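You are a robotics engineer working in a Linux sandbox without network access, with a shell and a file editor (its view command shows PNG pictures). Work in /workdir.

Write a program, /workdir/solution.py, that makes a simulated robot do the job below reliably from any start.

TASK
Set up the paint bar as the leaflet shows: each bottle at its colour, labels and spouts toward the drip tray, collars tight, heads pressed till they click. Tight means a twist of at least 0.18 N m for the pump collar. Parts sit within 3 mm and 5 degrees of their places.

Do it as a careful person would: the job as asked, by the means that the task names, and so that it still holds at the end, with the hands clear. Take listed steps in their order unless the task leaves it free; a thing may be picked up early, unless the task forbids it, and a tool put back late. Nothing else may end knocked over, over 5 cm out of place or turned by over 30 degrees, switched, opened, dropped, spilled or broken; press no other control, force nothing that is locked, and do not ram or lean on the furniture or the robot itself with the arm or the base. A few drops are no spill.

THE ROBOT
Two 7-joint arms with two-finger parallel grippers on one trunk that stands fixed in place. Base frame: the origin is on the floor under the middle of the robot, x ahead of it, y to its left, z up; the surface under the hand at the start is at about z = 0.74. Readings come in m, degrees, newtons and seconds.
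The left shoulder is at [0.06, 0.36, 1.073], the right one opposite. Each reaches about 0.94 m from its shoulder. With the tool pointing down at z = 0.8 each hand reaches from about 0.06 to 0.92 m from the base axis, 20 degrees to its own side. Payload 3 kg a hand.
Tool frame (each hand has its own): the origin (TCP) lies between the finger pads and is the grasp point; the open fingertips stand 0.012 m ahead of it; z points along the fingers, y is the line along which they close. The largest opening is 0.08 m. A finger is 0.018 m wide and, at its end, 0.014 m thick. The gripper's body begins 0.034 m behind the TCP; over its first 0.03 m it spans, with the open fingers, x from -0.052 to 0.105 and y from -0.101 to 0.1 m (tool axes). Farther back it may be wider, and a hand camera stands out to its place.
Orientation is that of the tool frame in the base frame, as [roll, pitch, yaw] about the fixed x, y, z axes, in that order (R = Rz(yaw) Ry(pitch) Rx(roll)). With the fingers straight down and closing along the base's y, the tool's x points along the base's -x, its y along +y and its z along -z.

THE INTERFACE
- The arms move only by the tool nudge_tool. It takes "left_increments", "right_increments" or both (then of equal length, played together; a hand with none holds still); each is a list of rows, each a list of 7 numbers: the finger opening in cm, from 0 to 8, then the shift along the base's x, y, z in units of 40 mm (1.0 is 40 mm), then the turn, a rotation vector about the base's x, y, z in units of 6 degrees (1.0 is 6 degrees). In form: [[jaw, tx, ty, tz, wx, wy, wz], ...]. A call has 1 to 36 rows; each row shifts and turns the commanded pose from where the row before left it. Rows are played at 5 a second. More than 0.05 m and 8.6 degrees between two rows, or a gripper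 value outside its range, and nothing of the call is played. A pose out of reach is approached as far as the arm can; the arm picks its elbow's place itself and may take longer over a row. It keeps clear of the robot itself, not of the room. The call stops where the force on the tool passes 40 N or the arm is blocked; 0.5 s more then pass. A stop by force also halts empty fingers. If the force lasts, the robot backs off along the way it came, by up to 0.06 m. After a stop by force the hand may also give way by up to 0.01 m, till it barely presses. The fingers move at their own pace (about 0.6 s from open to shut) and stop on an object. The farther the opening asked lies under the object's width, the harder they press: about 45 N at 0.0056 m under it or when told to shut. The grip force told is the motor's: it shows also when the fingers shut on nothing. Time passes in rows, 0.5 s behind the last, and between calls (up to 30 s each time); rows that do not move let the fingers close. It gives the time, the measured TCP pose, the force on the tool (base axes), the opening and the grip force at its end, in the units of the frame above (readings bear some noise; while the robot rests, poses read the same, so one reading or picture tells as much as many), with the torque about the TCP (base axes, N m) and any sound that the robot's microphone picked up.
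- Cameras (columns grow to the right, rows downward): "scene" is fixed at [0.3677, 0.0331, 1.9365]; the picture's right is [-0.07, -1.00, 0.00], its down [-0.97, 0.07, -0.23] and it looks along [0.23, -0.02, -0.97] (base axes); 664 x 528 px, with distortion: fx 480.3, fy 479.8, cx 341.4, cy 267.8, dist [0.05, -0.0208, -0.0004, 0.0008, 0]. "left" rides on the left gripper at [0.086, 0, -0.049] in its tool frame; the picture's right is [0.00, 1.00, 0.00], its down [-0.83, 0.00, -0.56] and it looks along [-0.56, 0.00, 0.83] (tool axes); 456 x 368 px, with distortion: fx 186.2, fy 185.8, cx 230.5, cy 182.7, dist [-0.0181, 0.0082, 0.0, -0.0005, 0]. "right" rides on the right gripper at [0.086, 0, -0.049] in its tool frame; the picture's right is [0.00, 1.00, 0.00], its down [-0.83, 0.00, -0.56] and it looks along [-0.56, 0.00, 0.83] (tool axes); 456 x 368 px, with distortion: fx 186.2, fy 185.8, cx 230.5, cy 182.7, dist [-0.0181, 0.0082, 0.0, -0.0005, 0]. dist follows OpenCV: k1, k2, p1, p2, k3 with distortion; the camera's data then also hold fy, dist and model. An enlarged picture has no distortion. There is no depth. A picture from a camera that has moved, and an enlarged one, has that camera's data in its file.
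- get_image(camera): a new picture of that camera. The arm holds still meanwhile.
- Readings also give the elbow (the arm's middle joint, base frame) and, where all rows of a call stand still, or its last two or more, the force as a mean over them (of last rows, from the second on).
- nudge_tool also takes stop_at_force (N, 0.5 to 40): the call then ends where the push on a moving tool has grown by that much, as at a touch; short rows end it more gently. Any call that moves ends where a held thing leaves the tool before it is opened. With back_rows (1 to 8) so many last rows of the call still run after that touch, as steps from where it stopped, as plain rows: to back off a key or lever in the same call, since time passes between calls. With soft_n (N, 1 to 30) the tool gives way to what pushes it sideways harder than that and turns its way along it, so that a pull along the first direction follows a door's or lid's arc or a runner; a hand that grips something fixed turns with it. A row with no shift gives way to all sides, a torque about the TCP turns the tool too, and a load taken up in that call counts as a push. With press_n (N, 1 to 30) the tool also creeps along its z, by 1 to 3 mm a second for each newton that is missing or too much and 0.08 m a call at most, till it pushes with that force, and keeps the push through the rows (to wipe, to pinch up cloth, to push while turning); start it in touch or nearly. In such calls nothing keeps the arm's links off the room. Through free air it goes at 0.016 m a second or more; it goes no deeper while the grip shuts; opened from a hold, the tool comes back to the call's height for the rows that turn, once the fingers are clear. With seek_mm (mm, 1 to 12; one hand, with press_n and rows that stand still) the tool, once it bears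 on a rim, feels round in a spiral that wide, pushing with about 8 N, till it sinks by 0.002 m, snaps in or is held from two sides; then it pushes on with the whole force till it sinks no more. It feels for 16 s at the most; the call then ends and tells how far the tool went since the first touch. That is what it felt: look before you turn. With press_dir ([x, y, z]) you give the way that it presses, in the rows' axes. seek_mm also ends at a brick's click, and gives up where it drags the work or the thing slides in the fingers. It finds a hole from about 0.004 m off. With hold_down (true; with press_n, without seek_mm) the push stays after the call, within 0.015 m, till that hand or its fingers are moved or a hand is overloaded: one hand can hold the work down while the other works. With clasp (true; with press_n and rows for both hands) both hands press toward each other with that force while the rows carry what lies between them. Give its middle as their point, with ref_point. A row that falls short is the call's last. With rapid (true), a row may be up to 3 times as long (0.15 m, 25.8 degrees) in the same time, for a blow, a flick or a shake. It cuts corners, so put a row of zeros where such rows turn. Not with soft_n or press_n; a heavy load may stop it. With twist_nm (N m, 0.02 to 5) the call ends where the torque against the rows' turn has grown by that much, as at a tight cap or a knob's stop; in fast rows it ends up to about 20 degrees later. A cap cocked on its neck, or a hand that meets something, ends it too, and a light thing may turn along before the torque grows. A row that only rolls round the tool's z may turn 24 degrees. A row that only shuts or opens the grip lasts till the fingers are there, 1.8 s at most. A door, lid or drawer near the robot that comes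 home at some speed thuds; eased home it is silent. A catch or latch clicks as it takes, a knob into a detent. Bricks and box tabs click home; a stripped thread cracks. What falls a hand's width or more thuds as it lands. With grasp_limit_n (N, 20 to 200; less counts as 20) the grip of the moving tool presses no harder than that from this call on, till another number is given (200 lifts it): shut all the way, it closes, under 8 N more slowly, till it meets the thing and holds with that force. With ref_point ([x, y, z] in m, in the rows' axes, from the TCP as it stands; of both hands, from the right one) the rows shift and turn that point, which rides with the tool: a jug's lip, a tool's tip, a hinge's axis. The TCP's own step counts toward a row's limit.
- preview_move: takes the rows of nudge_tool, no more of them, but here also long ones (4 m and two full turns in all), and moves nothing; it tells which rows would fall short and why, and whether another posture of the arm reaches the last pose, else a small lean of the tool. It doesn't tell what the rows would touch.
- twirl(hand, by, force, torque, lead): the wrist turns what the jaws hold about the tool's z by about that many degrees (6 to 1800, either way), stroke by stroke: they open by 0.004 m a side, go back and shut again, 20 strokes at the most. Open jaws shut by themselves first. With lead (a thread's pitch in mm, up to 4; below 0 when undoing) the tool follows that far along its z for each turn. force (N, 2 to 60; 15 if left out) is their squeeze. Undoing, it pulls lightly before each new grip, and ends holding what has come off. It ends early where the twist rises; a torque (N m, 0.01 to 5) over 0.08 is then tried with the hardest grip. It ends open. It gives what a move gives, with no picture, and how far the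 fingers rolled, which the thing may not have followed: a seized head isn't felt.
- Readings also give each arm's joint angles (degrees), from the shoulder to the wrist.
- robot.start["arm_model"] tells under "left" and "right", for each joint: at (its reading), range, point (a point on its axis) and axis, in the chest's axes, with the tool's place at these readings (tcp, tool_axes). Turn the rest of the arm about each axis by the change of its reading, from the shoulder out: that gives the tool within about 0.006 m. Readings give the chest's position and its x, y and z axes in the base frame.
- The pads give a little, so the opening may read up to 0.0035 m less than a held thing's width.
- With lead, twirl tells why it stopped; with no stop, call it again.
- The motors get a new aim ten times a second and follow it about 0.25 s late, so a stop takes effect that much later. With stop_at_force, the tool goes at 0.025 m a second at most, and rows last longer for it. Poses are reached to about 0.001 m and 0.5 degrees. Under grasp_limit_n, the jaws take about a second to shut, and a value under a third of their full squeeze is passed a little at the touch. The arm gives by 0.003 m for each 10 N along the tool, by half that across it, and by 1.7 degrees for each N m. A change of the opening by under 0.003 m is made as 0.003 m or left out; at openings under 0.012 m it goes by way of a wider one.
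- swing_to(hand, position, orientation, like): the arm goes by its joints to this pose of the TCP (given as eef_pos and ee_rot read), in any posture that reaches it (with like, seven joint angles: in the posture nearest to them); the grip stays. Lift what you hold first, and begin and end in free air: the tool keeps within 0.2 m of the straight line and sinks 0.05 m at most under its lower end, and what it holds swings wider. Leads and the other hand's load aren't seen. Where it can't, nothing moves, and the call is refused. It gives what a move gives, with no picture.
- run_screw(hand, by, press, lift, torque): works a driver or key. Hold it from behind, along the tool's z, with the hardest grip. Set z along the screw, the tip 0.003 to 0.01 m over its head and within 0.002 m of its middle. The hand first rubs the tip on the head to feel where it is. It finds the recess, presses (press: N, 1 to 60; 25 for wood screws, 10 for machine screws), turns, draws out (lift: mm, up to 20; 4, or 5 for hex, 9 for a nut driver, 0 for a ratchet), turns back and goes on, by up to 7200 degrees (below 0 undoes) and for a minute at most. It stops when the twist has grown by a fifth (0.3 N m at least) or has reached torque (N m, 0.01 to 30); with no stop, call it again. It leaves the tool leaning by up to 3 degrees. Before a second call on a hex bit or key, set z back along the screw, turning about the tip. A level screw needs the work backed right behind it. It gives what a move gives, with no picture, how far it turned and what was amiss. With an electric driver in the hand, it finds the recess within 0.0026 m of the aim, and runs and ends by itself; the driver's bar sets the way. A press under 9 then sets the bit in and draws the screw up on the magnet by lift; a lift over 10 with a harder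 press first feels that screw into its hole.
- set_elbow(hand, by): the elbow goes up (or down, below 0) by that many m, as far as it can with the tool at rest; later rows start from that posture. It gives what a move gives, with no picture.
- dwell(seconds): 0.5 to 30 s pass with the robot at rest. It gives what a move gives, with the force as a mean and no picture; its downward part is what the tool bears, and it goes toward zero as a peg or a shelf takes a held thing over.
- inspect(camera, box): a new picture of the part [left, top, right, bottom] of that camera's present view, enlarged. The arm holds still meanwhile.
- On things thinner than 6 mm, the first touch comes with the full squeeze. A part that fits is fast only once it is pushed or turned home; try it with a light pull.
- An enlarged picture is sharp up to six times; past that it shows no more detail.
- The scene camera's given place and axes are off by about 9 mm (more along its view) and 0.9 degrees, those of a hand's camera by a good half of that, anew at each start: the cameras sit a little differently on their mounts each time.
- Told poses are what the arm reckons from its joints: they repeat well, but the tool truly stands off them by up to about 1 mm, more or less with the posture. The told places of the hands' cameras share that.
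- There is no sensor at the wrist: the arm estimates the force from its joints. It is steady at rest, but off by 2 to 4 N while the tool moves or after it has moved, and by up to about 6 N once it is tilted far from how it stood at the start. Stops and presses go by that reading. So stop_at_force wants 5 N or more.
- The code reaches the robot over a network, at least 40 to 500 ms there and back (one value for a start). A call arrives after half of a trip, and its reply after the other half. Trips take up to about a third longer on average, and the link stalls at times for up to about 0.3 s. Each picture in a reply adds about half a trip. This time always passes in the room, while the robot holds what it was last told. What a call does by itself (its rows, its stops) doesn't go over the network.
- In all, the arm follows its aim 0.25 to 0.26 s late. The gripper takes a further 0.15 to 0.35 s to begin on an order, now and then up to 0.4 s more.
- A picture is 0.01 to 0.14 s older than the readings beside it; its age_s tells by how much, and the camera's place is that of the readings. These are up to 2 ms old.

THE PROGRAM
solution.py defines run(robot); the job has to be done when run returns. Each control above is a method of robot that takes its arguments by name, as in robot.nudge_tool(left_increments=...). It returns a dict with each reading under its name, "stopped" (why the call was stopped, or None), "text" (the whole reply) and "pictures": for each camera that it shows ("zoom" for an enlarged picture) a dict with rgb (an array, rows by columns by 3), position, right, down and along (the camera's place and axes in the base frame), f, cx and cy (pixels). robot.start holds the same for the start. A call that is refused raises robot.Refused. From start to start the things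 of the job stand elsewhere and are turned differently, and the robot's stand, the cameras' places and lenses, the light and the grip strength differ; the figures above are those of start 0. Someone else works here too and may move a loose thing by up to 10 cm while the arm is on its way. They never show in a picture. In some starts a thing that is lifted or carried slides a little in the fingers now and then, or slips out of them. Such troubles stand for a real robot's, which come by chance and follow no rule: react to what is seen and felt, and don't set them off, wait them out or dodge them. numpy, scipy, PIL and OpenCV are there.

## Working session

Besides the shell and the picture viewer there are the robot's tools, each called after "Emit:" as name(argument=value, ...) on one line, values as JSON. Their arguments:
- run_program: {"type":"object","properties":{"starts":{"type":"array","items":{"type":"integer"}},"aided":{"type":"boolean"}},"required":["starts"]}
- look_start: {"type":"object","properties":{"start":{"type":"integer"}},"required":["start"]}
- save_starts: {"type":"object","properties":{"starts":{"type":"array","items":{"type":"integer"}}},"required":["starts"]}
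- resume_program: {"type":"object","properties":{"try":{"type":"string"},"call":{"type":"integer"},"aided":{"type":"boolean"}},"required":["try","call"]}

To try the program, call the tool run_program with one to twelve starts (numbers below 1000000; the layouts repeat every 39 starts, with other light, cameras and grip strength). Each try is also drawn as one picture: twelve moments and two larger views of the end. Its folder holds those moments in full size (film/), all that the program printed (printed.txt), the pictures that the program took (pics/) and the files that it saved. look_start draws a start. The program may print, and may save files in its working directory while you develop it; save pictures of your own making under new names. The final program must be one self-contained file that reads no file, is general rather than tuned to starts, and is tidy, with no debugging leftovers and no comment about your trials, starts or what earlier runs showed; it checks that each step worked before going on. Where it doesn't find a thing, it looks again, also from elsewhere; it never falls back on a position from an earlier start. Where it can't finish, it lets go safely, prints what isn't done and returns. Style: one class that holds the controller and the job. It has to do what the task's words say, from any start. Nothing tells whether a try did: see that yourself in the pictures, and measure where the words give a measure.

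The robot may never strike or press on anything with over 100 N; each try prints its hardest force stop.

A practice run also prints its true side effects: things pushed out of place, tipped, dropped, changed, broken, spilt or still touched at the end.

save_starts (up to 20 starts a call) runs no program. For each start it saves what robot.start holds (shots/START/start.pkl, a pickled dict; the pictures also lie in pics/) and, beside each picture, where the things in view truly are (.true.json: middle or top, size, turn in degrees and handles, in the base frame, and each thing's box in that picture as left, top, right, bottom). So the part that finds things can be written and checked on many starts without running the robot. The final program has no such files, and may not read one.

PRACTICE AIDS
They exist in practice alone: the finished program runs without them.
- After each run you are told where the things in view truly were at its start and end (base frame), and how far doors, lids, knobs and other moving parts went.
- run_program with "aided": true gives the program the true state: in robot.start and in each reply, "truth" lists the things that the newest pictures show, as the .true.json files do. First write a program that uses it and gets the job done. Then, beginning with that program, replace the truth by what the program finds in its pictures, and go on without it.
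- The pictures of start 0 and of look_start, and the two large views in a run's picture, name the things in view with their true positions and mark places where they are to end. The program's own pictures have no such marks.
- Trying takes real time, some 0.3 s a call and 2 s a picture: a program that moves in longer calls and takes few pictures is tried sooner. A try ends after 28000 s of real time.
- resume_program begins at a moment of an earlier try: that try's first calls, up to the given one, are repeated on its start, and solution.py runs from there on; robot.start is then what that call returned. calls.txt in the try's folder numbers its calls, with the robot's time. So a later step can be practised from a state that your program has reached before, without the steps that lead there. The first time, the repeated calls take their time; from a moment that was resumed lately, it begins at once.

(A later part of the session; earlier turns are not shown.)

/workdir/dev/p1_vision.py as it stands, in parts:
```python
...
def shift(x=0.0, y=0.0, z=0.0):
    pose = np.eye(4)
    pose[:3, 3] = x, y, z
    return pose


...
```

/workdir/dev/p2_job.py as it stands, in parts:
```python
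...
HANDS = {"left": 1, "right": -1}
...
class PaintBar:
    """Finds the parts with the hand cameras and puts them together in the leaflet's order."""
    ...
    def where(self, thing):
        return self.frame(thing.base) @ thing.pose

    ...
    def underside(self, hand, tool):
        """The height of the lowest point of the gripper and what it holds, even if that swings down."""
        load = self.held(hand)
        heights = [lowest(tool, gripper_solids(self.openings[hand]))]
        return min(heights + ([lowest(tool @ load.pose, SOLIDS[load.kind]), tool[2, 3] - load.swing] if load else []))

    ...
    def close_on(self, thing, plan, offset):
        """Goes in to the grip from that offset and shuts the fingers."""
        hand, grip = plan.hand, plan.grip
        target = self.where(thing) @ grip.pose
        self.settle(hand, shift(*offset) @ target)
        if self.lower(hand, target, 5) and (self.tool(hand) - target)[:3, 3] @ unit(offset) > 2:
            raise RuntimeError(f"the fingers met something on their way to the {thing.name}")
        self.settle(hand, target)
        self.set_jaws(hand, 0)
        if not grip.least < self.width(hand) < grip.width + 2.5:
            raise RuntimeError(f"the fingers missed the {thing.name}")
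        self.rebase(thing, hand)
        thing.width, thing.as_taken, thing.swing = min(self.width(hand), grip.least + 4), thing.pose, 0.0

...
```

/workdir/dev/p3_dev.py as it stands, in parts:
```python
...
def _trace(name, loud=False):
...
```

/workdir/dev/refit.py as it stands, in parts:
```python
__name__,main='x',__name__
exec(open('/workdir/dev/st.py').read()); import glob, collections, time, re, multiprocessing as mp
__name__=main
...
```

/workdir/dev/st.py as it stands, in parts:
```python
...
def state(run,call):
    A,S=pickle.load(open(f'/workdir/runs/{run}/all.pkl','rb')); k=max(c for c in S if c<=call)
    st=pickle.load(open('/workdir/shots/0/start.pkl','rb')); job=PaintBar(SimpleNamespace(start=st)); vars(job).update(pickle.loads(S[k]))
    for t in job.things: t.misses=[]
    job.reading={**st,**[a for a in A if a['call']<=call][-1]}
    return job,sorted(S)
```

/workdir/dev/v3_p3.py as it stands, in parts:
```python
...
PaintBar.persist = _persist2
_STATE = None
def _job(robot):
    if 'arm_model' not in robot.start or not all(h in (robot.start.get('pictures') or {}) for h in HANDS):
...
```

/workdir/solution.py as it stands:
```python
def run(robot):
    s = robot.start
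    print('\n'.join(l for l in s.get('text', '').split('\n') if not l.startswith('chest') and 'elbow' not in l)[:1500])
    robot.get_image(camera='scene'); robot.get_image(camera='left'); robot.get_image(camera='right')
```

```bash
cd /workdir; sed -n 900,1340p dev/p2_job.py
```

```text
        clear = carry(self.where(thing), surface(thing.kind))[:, 2].max() - target[2, 3] + 18
        above, step = shift(*(clear * up)) @ target, shift(*(6 * unit(target[:3, 0] * (1, 1, 0))))
        for _ in range(6):
            if thing.kind == "tray" and min(room_for(step @ above, plan.grip.opening, self.obstacles(thing))) > 8:
                above = step @ above
        self.travel(plan.hand, shift(*(25 * up)) @ above, opening=plan.grip.opening)
        thing.lost = True
        if not self.still_there(plan.hand, thing):
            raise RuntimeError(f"the {thing.name} has moved")
        base, pose = thing.base, thing.pose
        thing.misses.append(target)
        self.close_on(thing, plan, clear * up)
        thing.misses.pop()
        thing.origin, thing.lost = make_seat(base, pose, entry=self.lift_for(thing) - 20), False

    def draw_out(self, hand):
        """Draws a held thing out from under whatever overhangs it."""
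        def bumps(step):
            aside = shift(*step) @ start
            way = self.route(hand, start, aside, 8) + self.route(hand, aside, shift(z=64) @ aside, 8)
            cost = np.linalg.norm(step) / 50 + self.strain(hand, aside)
            return cost + (self.room_along(hand, way) < 2).sum() if cost < 20 else np.inf

        start = shift(z=7) @ self.tool(hand)
        if bumps(0 * UP) > self.strain(hand, start):
            step = min([0 * UP, *np.vstack([ring(far, 0, 12)[0][0] for far in (20, 45, 80)])], key=bumps)
            if self.lower(hand, start) or self.lower(hand, shift(*step) @ start, 5, 10):
                print("the way out isn't free")

    def meet(self, thing, first, second):
        """Brings the hand that holds the thing and the hand that is to take it face to face."""
        giving, taking = first.grip.pose[:3, 2], second.grip.pose[:3, 2]
        facing = np.eye(4)
        facing[:3, :3] = Rotation.align_vectors([-HANDS[first.hand] * Y, -UP],
                                                [giving - taking, giving + taking - 0.05 * first.grip.pose[:3, 0]],
                                                [100, 1])[0].as_matrix()
        for pitch in (-20, 15, -50, 45):
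            pose = shift(520, 0, TABLE + 370) @ turn(y=pitch) @ facing
            goals = {first.hand: pose @ first.grip.pose, second.hand: pose @ second.grip.pose @ shift(z=-70)}
            if all(self.swing(hand, shift(y=130 * HANDS[hand]) @ goal) for hand, goal in goals.items()):
                for hand, goal in goals.items():
                    self.move(hand, goal, 25)
                return
        raise RuntimeError("the hands can't meet")

    def pass_over(self, thing, first, second):
        """Passes a pinched thing to the other hand, which takes it in its usual grip."""
        taker = second.hand
        for hand in HANDS:
            self.park(hand)
        self.set_jaws(taker, second.grip.opening)
        try:
            self.meet(thing, first, second)
            shots = []
            for stage in APPROACH[:2]:
                self.move(taker, self.where(thing) @ second.grip.pose @ stage, 15)
                shots.append(self.shoot(taker, [thing], 16))
            expected, sightings = self.where(thing), []
            for drop, way in [(0, UP), *itertools.product((8, 16, 24), (-UP, self.tool(first.hand)[:3, 2]))]:
                self.set_where(thing, shift(*(drop * way)) @ expected)
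                sightings.append((self.fit(thing, shots, 8) * (1 - drop / 200), thing.pose))
            match, thing.pose = max(sightings, key=lambda sighting: sighting[0])
            if not match:
                raise RuntimeError(f"the {thing.name} can't be made out in the other hand")
            tool = self.where(thing) @ second.grip.pose
            self.move(taker, tool @ shift(z=-45), 10)
            self.close_on(thing, second, -30 * tool[:3, 2])
        finally:
            for hand in sorted(HANDS, key=lambda hand: self.held(hand) is not None):
                if self.held(hand) is None:
                    self.set_jaws(hand, min(80, self.width(hand) + 16))
                    self.move(hand, self.tool(hand) @ shift(z=-70), 10)
                self.move(hand, shift(y=90 * HANDS[hand]) @ self.tool(hand), 25)
                self.swing(hand, PARKING[hand])
                self.park(hand)

    def check_hold(self, hand, thing, shot):
        """Measures how the thing lies between the fingers, in which it may have slid down or turned."""
        views, pose, tool = self.views(thing, [shot]), self.where(thing), self.tool(hand)
        level, windows = shift(*tool[:3, 3]) @ turn(z=heading_of(tool)), (8, 6, 4, 3, 2, 2)
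        depth = carry(pose, surface(thing.kind))[:, 2].max() - lowest(tool, gripper_solids(0))
        spins, play = ((0, -4, 4, -8, 8), 2) if thing.kind in ("bottle", "head") else ((0,), 0.7)
        best = fit_edges(thing.kind, pose, views, (0.7, 0.5, 0.5, 1, 1, 0.7), windows, frame=tool)
        nod, tips = (3, (-6, 6, -12, 12)) if thing.kind in ("grate", "collar", "head") else (1, ())
        for pitches in ((0,), tips):
            for drop, pitch, spin in itertools.product(np.arange(0, min(depth - 1, 28), 3), pitches, spins):
                guess = shift(z=-drop) @ level @ turn(y=pitch) @ inverse(level) @ pose @ turn(z=spin)
                found = fit_edges(thing.kind, guess, views, (0.7, 0.5, 2, 1, nod, play), windows, frame=level)
                found.share -= 0.04 + (drop + abs(pitch) + abs(spin)) / 120
                best = max(best, found, key=lambda found: found.share)
            if best.share > 0.72:
                break
        if best.share < 0.35:
            raise RuntimeError(f"the {thing.name} has shifted in the fingers")
        self.set_where(thing, best.pose)

    def put(self, thing, seat, hand, yaw=0.0):
        """Carries the thing over its seat, looks at both, and lowers it until it rests."""
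        def tool_for(height):
            return shift(z=height) @ self.goal(seat, yaw) @ inverse(thing.pose)

        self.clicked = False
        for attempt in range(4):
            if attempt and seat.base:
                self.locate(hand, self.root(seat.base))
                self.locate(hand, seat.base)
            self.travel(hand, tool_for(seat.entry + 20))
            self.check_hold(hand, thing, self.shoot(hand, [thing], 12))
            if seat.base and not self.still_there(hand, self.root(seat.base)):
                continue
            if seat.base and seat.base.base:
                self.still_there(hand, seat.base)
            self.settle(hand, tool_for(seat.entry + 4))
            if thing.kind == "head" and seat.base:
                arrived = self.slip_on(hand, tool_for(seat.entry), 20 if seat is thing.seat else 8)
            else:
                arrived = self.sink(hand, thing, seat, tool_for(seat.rest))
            if arrived:
                return self.rebase(thing, seat.base)
            self.move(hand, tool_for(seat.entry + 20), 8)
        raise RuntimeError(f"the {thing.name} doesn't go into its place")

    def sink(self, hand, thing, seat, goal):
        """Lowers the thing until it touches, rubbing it off a rim of the stand if need be.  True if it is in."""
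        def touches():
            near = shift(z=3) @ goal
            return (self.tool(hand)[2, 3] > near[2, 3] and self.lower(hand, near)) or self.lower(hand, bottom, 1.5)

        def caught():
            return self.tool(hand)[2, 3] - goal[2, 3] > seat.leeway

        bottom = shift(z=-8 - max(0, (self.tool(hand) @ thing.as_taken - self.where(thing))[2, 3])) @ goal
        touched = touches()
        if touched and seat.base is self.stand and (thing is self.tray or caught()):
            here = shift(z=-3) @ self.where(thing)
            poses = [here @ shift(x, y) @ turn(z=yaw) for x, y, yaw in [(0, 0, 0), *RUBS[thing.kind], (0, 0, 0)]]
            self.drive(hand, [pose @ inverse(thing.pose) for pose in poses for _ in range(2)])
            self.move(hand, shift(z=2) @ self.tool(hand), 3)
            touched = touches()
        return touched and not caught()

    def slip_on(self, hand, entry, force):
        """Tries spots round the stem until the head sinks onto it, and presses it on.  True if it is on."""
        for offset in PECKS:
            self.settle(hand, shift(*offset) @ shift(z=4) @ entry)
            self.lower(hand, shift(*offset) @ shift(z=-6) @ entry, 1.5)
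            if not self.press(hand, 8):
                return False
            if self.tool(hand)[2, 3] < entry[2, 3] - 3.2:
                return self.press(hand, force)
            self.move(hand, shift(z=9) @ self.tool(hand), 5)
        return False

    def press(self, hand, force):
        """Presses straight down until it clicks or pushes with that force.  False if it meets nothing."""
        floor = self.tool(hand)[2, 3] - 18
        for _ in range(24):
            if self.clicked or self.reading[hand + "_wrist_force"][2] > force:
                return True
            if self.tool(hand)[2, 3] < floor:
                break
            if not self.drive(hand, [shift(z=-2) @ self.tool(hand)]):
                return True
        return False

    def release(self, hand, opening):
        self.set_jaws(hand, opening)
        self.rise(hand, 50)

    def make_room(self, thing, parts):
        """Lifts a part that is nearer to the thing than it is high, to be set down elsewhere.  False if none is."""
        def spare(part):
            points, own = (carry(self.where(each), surface(each.kind)) for each in (part, thing))
            return cdist(points[:, :2], own[:, :2]).min() - (points[:, 2].max() - TABLE)

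        for part in sorted(parts, key=spare):
            if part.base in (None, self.board) and part is not thing and not part.fell and spare(part) < 0:
                hand = self.nearest_hand(part)
                self.locate(hand, part)
                plan = self.plan(part, make_seat(None, self.where(part)), [hand])
                if plan:
                    self.take(part, plan)
                    part.origin = None
                    self.rise(hand, self.lift_for(part), 6)
                    return True
        return False

    def bring(self, thing, seat, hand):
        """Takes the thing, with the help of the other hand if it lies badly, and leaves it on its seat."""
        plan = first = self.plan(thing, seat, [hand]) or self.plan(thing, seat)
        if plan is None:
            first, plan = self.plan_pass(thing, seat)
        movable = self.bottles if first else self.bottles + self.collars + self.heads
        if plan is None and (self.make_room(thing, movable) or first is None):
            raise RuntimeError(f"there is no room to take the {thing.name}")
        if plan and plan.hand != hand:
            self.locate(plan.hand, seat.base)
        if first.hand != hand:
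            self.locate(first.hand, thing)
        self.use(first.hand)
        self.take(thing, first)
        if thing.origin.base is None and thing.fell:
            self.draw_out(first.hand)
        if first is not plan:
            thing.origin, thing.swing = None, np.linalg.norm(carry(thing.pose, surface(thing.kind)), axis=1).max()
        self.rise(first.hand, self.lift_for(thing), 6)
        if plan is None:
            raise RuntimeError(f"the {thing.name} must first be laid down where there is more room")
        if first is not plan:
            self.pass_over(thing, first, plan)
        self.put(thing, seat, plan.hand, plan.yaw)
        thing.fast, thing.twists = thing.kind == "head" and self.clicked, []
        self.release(plan.hand, plan.grip.opening)
        return plan.hand

    def turn_head(self, hand, head):
        """Turns a head that is on its stem until its spout points at the tray."""
        plan = self.plan(head, head.seat, [hand])
        if plan is None:
            raise RuntimeError("there is no way to turn the head")
        self.take(head, plan)
        angle = wrap(yaw_of(self.goal(head.seat)) - yaw_of(self.where(head)))
        turns = [spun(self.where(head), step) for step in np.linspace(0, angle, 2 + int(abs(angle) / 4))]
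        head.origin = None
        self.drive(hand, [pose @ inverse(head.pose) for pose in turns])
        self.rebase(head, head.seat.base)
        self.release(hand, plan.grip.opening)

    def upright_hand(self, hand, point):
        """This hand if it can stand straight above the point, else the other."""
        def reaches(hand):
            return np.isfinite(self.strain(hand, aimed(point, self.posture(hand, aimed(point, 0))[1])))

        return hand if reaches(hand) else max(HANDS, key=reaches)

    def press_home(self, hand, head):
        """Presses on the head's cap with the shut fingers until it clicks."""
        point = self.where(head)[:3, 3] + 50 * UP
        hand = self.upright_hand(hand, point)
        start = aimed(point, self.posture(hand, aimed(point, 0))[1])
        self.use(hand)
        self.travel(hand, shift(z=8) @ start, opening=0)
        self.settle(hand, start)
        self.clicked = False
        self.lower(hand, shift(z=-22) @ start, 2)
        self.press(hand, 36)
        head.fast = self.clicked
        self.rise(hand, 60)

    def tighten(self, hand, collar):
        """Screws the collar down stroke by stroke, until the twist has risen and stays up.

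        The squeeze is limited, so that the fingers slip on a tight collar and spare its thread.
        """
        self.rebase(collar, collar.seat.base)
        centre, twists = self.where(collar.base)[:3, 3] + 11 * UP, collar.twists
        middle = self.posture(hand, aimed(centre, 0))[1]
        for _ in range(6):
            to_go = PITCH * max(0, THREAD - 24 * len(twists)) / 360
            start = aimed(centre + to_go * UP, middle + 144)
            self.travel(hand, shift(z=30) @ start, opening=48)
            self.settle(hand, shift(z=20) @ start)
            self.move(hand, start, 5)
            self.settle(hand, start)
            self.set_jaws(hand, 0, squeeze=35)
            if abs(self.width(hand) - 34) > 3:
                raise RuntimeError("the collar isn't between the fingers")
            for angle in range(24, 289, 24):
                if not self.move(hand, shift(z=-min(to_go, PITCH * angle / 360)) @ start @ turn(z=angle), 5):
                    raise RuntimeError("the hand was stopped while turning the collar")
                twists.append(self.reading[hand + "_ft_torque"][2])
                collar.fast = 24 * len(twists) > THREAD + 60 and np.mean(twists[-4:]) - np.median(twists[:30]) > TIGHT
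                if collar.fast:
                    self.drive(hand, [self.tool(hand) @ turn(z=-3)])
                    return self.release(hand, 48)
            self.set_jaws(hand, 48)
        raise RuntimeError("the collar doesn't get tight")

    def sits(self, thing):
        """Whether the thing was last seen where it is to end."""
        miss = difference(self.where(thing), self.goal(thing.seat))
        play = 3.5 if thing.fast else 2.5
        return (np.linalg.norm(miss[:2]) < play and abs(miss[2]) < 2 and tilt_of(self.where(thing)) < 3
                and (thing.seat.turns == ALL_ROUND or min(self.turned(thing, yaw) for yaw in thing.seat.turns) < 3.5))

    def check_seat(self, hand, thing):
        pose, front = self.where(thing), yaw_of(self.where(self.stand)) + 90
        self.set_where(thing, shift(*(self.goal(thing.seat) - pose)[:3, 3]) @ pose)
        wishes = {"liked": front, "slant": 35} if thing.kind == "bottle" else {"slant": 26}
        seen = self.measure(hand, thing, 4, **wishes)
        if not (seen and (thing.kind != "bottle" or self.find_label(hand, thing)) and self.sits(thing)):
            raise RuntimeError(f"the {thing.name} doesn't sit right")

    def install(self, thing):
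        """Brings the thing from wherever it is to its seat, makes it fast and checks it."""
        seat = thing.seat
        if thing.lost:
            self.hunt(thing)
        self.place_stand()
        plan = self.plan(thing, seat)
        hand = plan.hand if plan else self.nearest_hand(thing)
        if thing.base is not seat.base:
            self.locate(hand, seat.base)
        thing.lost = not (self.measure(hand, thing) or self.measure(hand, thing, 16, slant=32))
        if thing.lost:
            raise RuntimeError(f"the {thing.name} isn't where it was")
        oriented = thing.kind != "bottle" or self.find_label(hand, thing)
        fastened, miss = thing.kind in ("collar", "head"), difference(self.where(thing), self.goal(seat))
        if oriented and self.sits(thing) and (thing.fast or not fastened):
            return self.rebase(thing, seat.base)
        if not (fastened and np.linalg.norm(miss[:2]) < 6 and -4 < miss[2] < seat.rest + 4):
            hand = self.bring(thing, seat, hand)
        elif thing.kind == "head" and self.turned(thing, 0) > 2.5:
            self.turn_head(hand, thing)
        if thing.kind == "collar":
            self.tighten(hand, thing)
        elif thing.kind == "head" and not thing.fast:
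            self.press_home(hand, thing)
        self.check_seat(hand, thing)

    def set_down(self, hand, thing):
        """Puts a held thing back where it came from, or else lowers it onto a free spot of the table."""
        try:
            if thing.origin:
                return self.put(thing, thing.origin, hand)
        except RuntimeError as trouble:
            print(trouble)
        if self.held(hand):
            obstacles, tool = self.obstacles(), self.tool(hand)
            height = tool[2, 3] + TABLE - self.underside(hand, tool)
            goals = [shift(x, y, height) @ turn(z=yaw) @ shift(*-tool[:3, 3]) @ tool for x, y, yaw
                     in itertools.product(range(420, 741, 40), range(-480, 481, 40), (0, 90, -90, 180))]
            goal = min(goals, key=lambda goal: 8 * self.strain(hand, goal) + np.linalg.norm((goal - tool)[:2, 3]) / 40
                       - min(170, np.linalg.norm(obstacles[:, :2] - goal[:2, 3], axis=1).min()))
            self.travel(hand, shift(z=25) @ goal)
            self.lower(hand, shift(z=TABLE - lowest(goal, gripper_solids(self.width(hand)))) @ goal)
            self.rebase(thing, None)
            thing.lost = thing.fell = True

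    def let_go(self):
        """Leaves both hands empty and clear."""
        for hand in HANDS:
            thing = self.held(hand)
            if thing:
                self.set_down(hand, thing)
            if thing or self.underside(hand, self.tool(hand)) < self.safe_height() - 10:
                self.release(hand, min(80, max(self.openings[hand], self.width(hand) + 14)))

    def persist(self, step, *arguments):
        """Does a step; after a mishap it lets go and begins the step again.  False if it never works."""
        for _ in range(7):
            try:
                self.let_go()
                step(*arguments)
                return True
            except (RuntimeError, self.robot.Refused) as trouble:
                print(trouble)
        return False

    # ------------------------------------------------------------------------ the job

    def look_round(self):
        """Finds everything, and how the cameras sit on the hands."""
        shots = self.survey(refine=False)
        for hand in HANDS:
            close = self.calibrate(hand)
        self.assign_seats(self.read_strips(close))
        self.refine(shots)

    def shift_stand(self, plan, place, lift):
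        hand = plan.hand
        self.locate(hand, self.stand)
        self.take(self.stand, plan)
        goal = place @ inverse(self.stand.pose)
        try:
            if lift:
                self.rise(hand, lift, 3)
                self.travel(hand, shift(z=lift) @ goal, height=TABLE + lift)
            else:
                self.move(hand, goal, 8)
        finally:
            if lift and self.held(hand):
                self.lower(hand, shift(z=TABLE - 1 - self.where(self.stand)[2, 3]) @ self.tool(hand), 2, 14)
            self.rebase(self.stand, None)
            self.stand.pose[2, 3] = TABLE
        self.release(hand, plan.grip.opening)
        self.locate(hand, self.stand)

    def drag_stand(self, place):
        """Pulls a stand that can't be taken by its middle toward the place.  False if there is no way."""
        def left_to_go(step):
            return np.linalg.norm((start - place)[:2, 3] + step)

        start, grips = self.where(self.stand), make_grips("stand", DRAG_GRIPS)
        for step in sorted(itertools.product(range(-180, 181, 20), repeat=2), key=left_to_go):
            way = [shift(*np.multiply(step, part)) @ start for part in np.linspace(0.2, 1, 5)]
            if left_to_go(step) < left_to_go((0, 0)) and min(self.stand_gaps(way)) > 12:
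                plan = self.plan(self.stand, make_seat(None, way[-1]), grips=grips)
                if plan:
                    self.shift_stand(plan, way[-1], 0)
                    return True
        return False

    def place_stand(self):
        """Brings the stand to where both arms can work on it, unless it is there."""
        if np.linalg.norm((self.stand.pose - self.stand_place)[:2, 3]) < 20:
            return
        for _ in range(4):
            options = [(self.trouble_at(self.stand.pose), None, None)]
            for effort, place in self.stand_places():
                plan = self.plan(self.stand, make_seat(None, place))
                options.append((self.trouble_at(place) + effort + 6 + (plan.cost if plan else 25), place, plan))
            _, place, plan = min(options, key=lambda option: option[0])
            if plan:
                self.shift_stand(plan, place, 12)
                for hand in HANDS:
                    self.calibrate(hand)
            if plan or place is None or not self.drag_stand(place):
                break
        self.stand_place = self.stand.pose

    def withdraw(self):
        for hand in HANDS:
            self.park(hand)

    def run(self):
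        """Each step's parts get a second turn: one may have been in another's way, and heads turn easily."""
        if self.persist(self.look_round):
            for parts in self.steps:
                for thing in parts * 2:
                    if not thing.done or thing.kind == "head":
                        thing.done = self.persist(self.install, thing)
                if not all(thing.done for thing in parts):
                    break
        self.persist(self.withdraw)
        undone = [thing.name for thing in self.parts if not thing.done]
        print("Not in place: " + ", ".join(undone) if undone else "The paint bar is set up.")


def run(robot):
    PaintBar(robot).run()
```

```bash
cd /workdir; sed -i 's/load\.swing\]/load.hang]/; s/thing\.as_taken, thing\.swing =/thing.as_taken, thing.hang =/; s/thing\.origin, thing\.swing =/thing.origin, thing.hang =/' dev/p2_job.py; grep -n "hang\b\|\.swing" dev/p2_job.py; cat dev/st.py; echo ----; cat dev/e6.py | cut -c1-200; echo ----; cat dev/e5.py | cut -c1-200; ls runs | tail -22; sed -n '150,200p' runs/036_start20/calls.txt | cut -c1-150
```

```text
330:            reply = self.robot.swing_to(hand=hand, position=(goal[:3, 3] / 1000).tolist(), orientation=angles.tolist(),
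375:        return min(heights + ([lowest(tool @ load.pose, SOLIDS[load.kind]), tool[2, 3] - load.hang] if load else []))
408:            self.swing(hand, PARKING[hand])
894:        thing.width, thing.as_taken, thing.hang = min(self.width(hand), grip.least + 4), thing.pose, 0.0
939:            if all(self.swing(hand, shift(y=130 * HANDS[hand]) @ goal) for hand, goal in goals.items()):
973:                self.swing(hand, PARKING[hand])
1104:            thing.origin, thing.hang = None, np.linalg.norm(carry(thing.pose, surface(thing.kind)), axis=1).max()
exec(open('/workdir/dev/rl.py').read())
def state(run,call):
    A,S=pickle.load(open(f'/workdir/runs/{run}/all.pkl','rb')); k=max(c for c in S if c<=call)
    st=pickle.load(open('/workdir/shots/0/start.pkl','rb')); job=PaintBar(SimpleNamespace(start=st)); vars(job).update(pickle.loads(S[k]))
    for t in job.things: t.misses=[]
    job.reading={**st,**[a for a in A if a['call']<=call][-1]}
    return job,sorted(S)
----


def _main(job):
    hand = 'right'; J = lambda: np.round(job.reading[hand + '_joint angles']).astype(int).tolist()
    def swing(goal, like=NATURAL_JOINTS):
        angles = Rotation.from_matrix(goal[:3, :3]).as_euler("xyz", degrees=True)
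        try: job.reading = job.robot.swing_to(hand=hand, position=(goal[:3, 3] / 1000).tolist(), orientation=angles.tolist(), like=like); print('   swung', J())
        except job.robot.Refused as e: print('   refused', str(e)[:200])
    job.move('left', PARKING['left'], 40); job.move(hand, PARKING[hand], 40)
    for heading, lean in ((60, 36), (30, 36), (0, 36), (90, 36)):
        g = aimed((380, -160, 1000), heading, lean)
        job.move(hand, aimed((900, -280, 1050), 0, 36), 40); job.move(hand, g, 25); print('first', J())
        swing(g, [-80.0, -14.7, 141.9, 160.2, 82.9, -22.4, -11.5])
        job.move(hand, aimed((470, -420, 1110), 0), 40); job.reading = job.robot.set_elbow(hand=hand, by=0.3); print(' survey', J())
        job.move(hand, PARKING[hand], 40); job.reading = job.robot.set_elbow(hand=hand, by=0.3); print(' park', J())
        for goal in (PARKING[hand], aimed((700, -450, 1150), 0), aimed((750, -400, 1200), 0, 45), aimed((600, -600, 1150), -30, 20)):
            if job.winding(hand) > 25:
                job.move(hand, goal, 40); print('  at', goal[:3, 3], J()); swing(goal)
----


# experiment: parts are dropped once, at a natural moment of their first carry
_drive = PaintBar.drive; _left = {}; _take5 = PaintBar.take
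def _take6(self, thing, plan):
    _take5(self, thing, plan)
    if thing.number in _S.victims:
        _S.victims.remove(thing.number)
        _left[thing.number] = int(_S.rng.integers(*((14, 42) if thing.kind == 'barrel' else (7, 26))))
PaintBar.take = _take6
def _drive2(self, hand, poses, opening=None, rest=1, **guard):
    load = self.held(hand)
    if load is None or load.number not in _left or guard or opening is not None: return _drive(self, hand, poses, opening, rest, **guard)
    n = _left[load.number]
    if n >= len(poses) and len(poses) > 20 or n >= len(poses) and len(poses) in range(10, 17): n = len(poses) - 4
    if n >= len(poses): _left[load.number] = n - len(poses); return _drive(self, hand, poses, opening, rest, **guard)
    del _left[load.number]
    poses = (poses + [poses[-1]] * 4)[:n + 4]; poses = poses[-34:] if False else poses
    steps = [difference(p, b) for b, p in zip([self.tool(hand)] + poses, poses)]
    wide = min(8, self.width(hand) / 10 + 1.4)
    rows = [[0 if i < n - 1 else wide] + (s / (40, 40, 40, 6, 6, 6)).tolist() for i, s in enumerate(steps)] + [[wide] + [0] * 6] * 3
    _log('DROP', load.name, 'row', n)
    for first in range(0, len(rows), 36): self.reading = self.robot.nudge_tool(**{hand + '_increments': rows[first:first + 36]})
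    return _drive(self, hand, [], 0, 5)
PaintBar.drive = _drive2
def _main(job):
    rng = _S.rng = np.random.default_rng(int(1e4 * abs(job.reading['left_eef_pos'][0])) + SEED)
    pick = lambda ts, k: [ts[i].number for i in rng.permutation(len(ts))[:k]]
    _S.victims = pick(job.bottles, 1) + pick(job.barrels, 2) + pick(job.collars, 1) + pick(job.heads, 2) + pick([job.tray, job.grate], int(rng.random() < .5))
    if job.persist(job.look_round):
        for parts in job.steps:
            for thing in parts * 2:
                base = thing.seat.base
                ready = (base is job.stand or base.done) and (thing.kind != 'head' or job.collars[thing.number - job.heads[0].number].done)
                if ready and not thing.done:
                    thing.done = job.persist(job.install, thing)
    job.persist(job.withdraw)
    _log('!! undone', [t.name + str(t.number) for t in job.parts if not t.done])
SEED = 1
034_start94
034_start95
034_start96
035_start11
035_start12
035_start17
035_start2
035_start7
036_start20
036_start21
036_start22
036_start23
036_start24
036_start25
036_start26
036_start27
036_start28
036_start29
037_start20
038_start20
039_start26
040_start26
150 291.1 s nudge_tool
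151 292.1 s nudge_tool
152 293.9 s nudge_tool
153 296.0 s nudge_tool
154 301.4 s nudge_tool
155 301.6 s inspect
156 302.5 s inspect
157 304.2 s nudge_tool
158 305.2 s nudge_tool
159 306.2 s nudge_tool
160 309.3 s nudge_tool
161 311.1 s nudge_tool
162 312.7 s nudge_tool
163 314.6 s nudge_tool
164 317.5 s nudge_tool
165 317.7 s inspect
166 320.8 s nudge_tool
167 320.9 s inspect
168 325.5 s nudge_tool
169 325.6 s inspect
170 329.7 s nudge_tool
171 329.9 s inspect
172 333.5 s nudge_tool
173 333.6 s inspect
174 337.1 s nudge_tool
175 337.2 s inspect
176 343.7 s nudge_tool
177 343.8 s inspect
178 347.4 s nudge_tool
179 347.5 s inspect
180 351.0 s nudge_tool
181 351.2 s inspect
182 355.0 s nudge_tool
183 355.1 s inspect
184 357.1 s nudge_tool
185 359.1 s nudge_tool
186 360.2 s nudge_tool
187 361.2 s nudge_tool
188 362.2 s nudge_tool
189 364.1 s nudge_tool
190 366.1 s nudge_tool
191 369.4 s nudge_tool
192 371.1 s nudge_tool
193 372.9 s nudge_tool
194 375.1 s nudge_tool
195 375.3 s get_image
196 378.0 s nudge_tool
197 378.9 s set_elbow
198 379.1 s get_image
199 382.0 s nudge_tool
200 382.1 s get_image
```

```bash
cd /workdir; cat runs/036_start20/printed.txt
```

```text
the blue bottle has slipped out of the fingers
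the blue bottle must first be laid down where there is more room
the blue bottle has slipped out of the fingers
the blue bottle has slipped out of the fingers
the blue bottle must first be laid down where there is more room
the blue bottle has slipped out of the fingers
the blue bottle must first be laid down where there is more room
the hand was stopped on its way
the hand was stopped on its way
the hand was stopped on its way
the hand was stopped on its way
the hand was stopped on its way
the hand was stopped on its way
the hand was stopped on its way
the hand was stopped on its way
the hand was stopped on its way
the hand was stopped on its way
the hand was stopped on its way
the hand was stopped on its way
the hand was stopped on its way
the hand was stopped on its way
the hand was stopped on its way
the hand was stopped on its way
the hand was stopped on its way
the hand was stopped on its way
the hand was stopped on its way
the hand was stopped on its way
the blue bottle has slipped out of the fingers
Not in place: blue bottle, green bottle, barrel, barrel, barrel, collar, collar, collar, head, head, head
```

```bash
cd /workdir
cat > dev/mkstate.py <<'EOF'
import sys
exec(open('/workdir/dev/st.py').read())
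job,keys=state('037_start20',160)
print(keys)
for t in job.things: print(t.number,t.name,getattr(t.base,'name',t.base),None if t.pose is None else job.where(t)[:3,3].round(), t.done,t.lost,t.fell)
b=job.bottles[1]
b.base=None; b.pose=shift(635,155,790); b.lost=b.fell=True; b.origin=None
for t in job.things: t.shots=[]
job.openings=dict.fromkeys(HANDS,80.)
data=pickle.dumps({k:v for k,v in vars(job).items() if k not in('robot','reading','lenses')})
open('/workdir/dev/state20.py','w').write('\n_STATE = '+repr(data)+'\n')
EOF
python3 dev/mkstate.py; cat dev/rl.py; sed -n '405,425p;455,470p' runs/036_start20/calls.txt | tr '\n' ';'
```

```text
[0, 50, 87, 119, 155, 189, 223, 261, 292, 324, 440, 565, 682, 729, 769, 826, 831, 835, 842]
0 stand None [676.  65. 740.] False False False
1 board None [ 810. -223.  740.] False False False
2 leaflet None [1004.  348.  740.] False False False
3 tray stand [656.  93. 750.] True False False
4 grate tray [656.  94. 753.] True False False
5 yellow bottle stand [757.  78. 752.] True False False
6 blue bottle None [579. 499. 740.] False False False
7 green bottle None [526. 240. 740.] False False False
8 collar None [ 520. -220.  740.] False False False
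9 collar None [ 608. -232.  740.] False False False
10 collar None [ 612. -104.  740.] False False False
11 barrel board [ 889. -138.  836.] False False False
12 barrel board [ 901. -207.  836.] False False False
13 barrel board [ 913. -276.  836.] False False False
14 head board [ 810. -152.  760.] False False False
15 head board [ 822. -221.  760.] False False False
16 head board [ 834. -290.  760.] False False False
import pickle, sys, numpy as np, cv2
from types import SimpleNamespace
exec(open('/workdir/dev/p1_vision.py').read()); exec(open('/workdir/dev/p2_job.py').read())
np.set_printoptions(suppress=True, precision=1, linewidth=200)
OFF = dict(stand=(0,0,21),tray=(0,0,8),grate=(0,0,12.5),bottle=(0,0,56),barrel=(0,0,-22.5),collar=(0,0,8.5),head=(0,-25,14),board=(0,0,48),leaflet=(0,0,133))
def load(run):
    fits, shots = pickle.load(open(f'/workdir/runs/{run}/fits.pkl', 'rb'))
    cache = {}
    def shot(c):
        if c not in cache:
            d = shots[c]; cache[c] = SimpleNamespace(**{**d, 'image': cv2.imdecode(d['jpg'], 1).astype(np.float32), 'free': cv2.imdecode(d['free'], 0).astype(np.float32) / 255}, call=c)
        return cache[c]
    for f in fits: f['V'] = lambda f=f: [(shot(c), cam, [(p, SOLIDS[n]) for p, n in bl]) for c, cam, bl in f['views']]
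    return {f['n']: f for f in fits}, shot, shots
def err(f, pose):
    c = carry(pose, OFF[f['kind']]); ts = [t for t in f['truth'] if f['kind'] != 'stand' or t['name'].endswith('stand')]
    if not ts: return np.full(3, np.nan)
    t = min(ts, key=lambda t: np.linalg.norm(np.array(t['centre']) * 1000 - c)); return c - np.array(t['centre']) * 1000
def overlay(kind, p, view, k=1):
    shot, cam, bl = view
    im = np.clip(shot.image, 0, 255).astype(np.uint8)[..., ::-1].copy(); im[shot.free < .5] //= 2
    im = cv2.resize(im, None, fx=k, fy=k, interpolation=cv2.INTER_CUBIC)
    e = edge_samples(kind, p, shot, cam, bl)
    if len(e.pixels):
        g, ok = nearest_edges(shot, e, 2)
        for u, kk in zip(e.pixels, ok & (abs(g) < np.maximum(1.2, .4 * e.scale))): cv2.circle(im, tuple((((u + .5) * k - .5) * 8).round().astype(int).tolist()), 8, (0, 255, 0) if kk else (0, 0, 255), -1, cv2.LINE_AA, 3)
    return im
def sheet(ims, cols, path='/tmp/m.png'):
    ims = list(ims) + [np.zeros_like(ims[0])] * (-len(ims) % cols)
    cv2.imwrite(path, np.vstack([np.hstack(ims[i:i + cols]) for i in range(0, len(ims), cols)]))
def groups(kind, pose, views, w=6):
    """median residual (mm) per run of samples with the same z and radius"""
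    out = {}
    for shot, cam, bl in views:
        e = edge_samples(kind, pose, shot, cam, bl)
        if not len(e.pixels): continue
        pts, _ = outline(kind, carry(inverse(pose), cam[:3, 3])); px = project(shot, carry(inverse(cam) @ pose, pts))
        g, ok = nearest_edges(shot, e, w); centre = px.mean(0)
        for u, n, gg, o, sc in zip(e.pixels, e.normals, g, ok, e.scale):
            p = pts[np.abs(px - u).sum(1).argmin()]
            if o: out.setdefault(round(p[2]), []).append(gg / sc * np.sign(n @ (u - centre)))
    return out
def surveys(pattern):
    """groups of consecutive whole pictures"""
    import glob
    for d in sorted(glob.glob(f'/workdir/runs/{pattern}')):
        run = d.split('/')[-1]; F, shot, shots = load(run); group = []
        for c in sorted(shots) + [None]:
            if c is not None and shots[c]['f'] < 200 and abs(shots[c]['tool'][2, 3] - 1110) < 12: group.append(c)
            else:
                for i in range(0, len(group) - 3, 8): yield run, [shot(k) for k in group[i:i + 8]]
                group = []
405 985.4 s nudge_tool;406 985.6 s get_image;407 988.7 s nudge_tool;408 990.1 s nudge_tool;409 990.2 s get_image;410 993.1 s nudge_tool;411 994.2 s set_elbow;412 994.4 s get_image;413 997.5 s nudge_tool;414 998.6 s set_elbow;415 998.8 s get_image;416 1003.9 s nudge_tool;417 1005.3 s set_elbow;418 1005.4 s get_image;419 1008.5 s nudge_tool;420 1019.9 s nudge_tool;421 1020.0 s inspect;422 1023.5 s nudge_tool;423 1023.7 s inspect;424 1027.2 s nudge_tool;425 1027.3 s inspect;455 1150.6 s nudge_tool;456 1152.2 s set_elbow;457 1152.4 s inspect;458 1155.9 s nudge_tool;459 1156.0 s inspect;460 1159.5 s nudge_tool;461 1160.9 s set_elbow;462 1161.0 s inspect;463 1187.9 s nudge_tool;464 1188.0 s inspect;465 1190.4 s nudge_tool;466 1191.4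 s nudge_tool;467 1192.4 s nudge_tool;468 1195.1 s nudge_tool;469 1196.1 s nudge_tool;470 1197.3 s nudge_tool;
```

```bash
cd /workdir; cat > dev/e7.py <<'EOF'

PaintBar.look_round = lambda self: None
for _n in 'make_room draw_out'.split(): _trace(_n)
EOF
cat dev/p1_vision.py dev/p2_job.py dev/p3_dev.py dev/state20.py dev/e7.py > solution.py; python3 -m py_compile solution.py
```

```text
(no output)
```

Emit:
resume_program(try="036_start20", call=193, aided=true)

```text
start 20: the program ran to its end; ended at 2544 s after 1004 calls; force stops 0; side effects: none; picture: runs/041_start20/film.png
truly, at the start (base frame, m): paint bar stand middle [0.676, 0.065, 0.761], turned -146.0 degrees; square yellow paint bottle middle [0.683, 0.343, 0.796], turned -141.0 degrees; pump barrel middle [0.889, -0.138, 0.813], turned -80.0 degrees; square blue paint bottle middle [0.579, 0.499, 0.796], turned 167.0 degrees; pump barrel middle [0.901, -0.207, 0.813], turned -80.0 degrees; square green paint bottle middle [0.526, 0.24, 0.796], turned 35.0 degrees; pump barrel middle [0.913, -0.276, 0.813], turned -80.0 degrees; drip tray middle [0.85, 0.33, 0.748], turned -90.0 degrees; steel grate middle [0.77, 0.37, 0.752], turned -96.0 degrees; pump collar middle [0.617, -0.103, 0.748], turned 179.0 degrees; pump head middle [0.785, -0.156, 0.774], turned -80.0 degrees; pump collar middle [0.611, -0.23, 0.748], turned 156.0 degrees; pump head middle [0.797, -0.225, 0.774], turned -80.0 degrees; pump collar middle [0.523, -0.218, 0.748], turned -147.0 degrees; pump head middle [0.809, -0.294, 0.774], turned -80.0 degrees; drying board middle [0.81, -0.222, 0.788], turned -80.0 degrees
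truly, at the end (base frame, m): paint bar stand middle [0.676, 0.065, 0.761], turned -146.0 degrees; square yellow paint bottle middle [0.757, 0.078, 0.808], turned -146.0 degrees; pump barrel middle [0.758, 0.079, 0.841], turned -87.0 degrees; square blue paint bottle middle [0.696, 0.037, 0.808], turned -146.0 degrees; pump barrel middle [0.696, 0.037, 0.841], turned -87.0 degrees; square green paint bottle middle [0.633, -0.005, 0.808], turned -146.0 degrees; pump barrel middle [0.633, -0.005, 0.841], turned -58.0 degrees; drip tray middle [0.656, 0.093, 0.758], turned -146.0 degrees; steel grate middle [0.657, 0.092, 0.766], turned -146.0 degrees; pump collar middle [0.633, -0.005, 0.86], turned -11.0 degrees; pump head middle [0.744, 0.1, 0.905], turned -147.0 degrees; pump collar middle [0.696, 0.036, 0.86], turned -26.0 degrees; pump head middle [0.682, 0.058, 0.905], turned -146.0 degrees; pump collar middle [0.757, 0.078, 0.86], turned 56.0 degrees; pump head middle [0.619, 0.016, 0.904], turned -146.0 degrees
the green bottle has slipped out of the fingers
the blue bottle must first be laid down where there is more room
the blue bottle has slipped out of the fingers
The paint bar is set up.
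```

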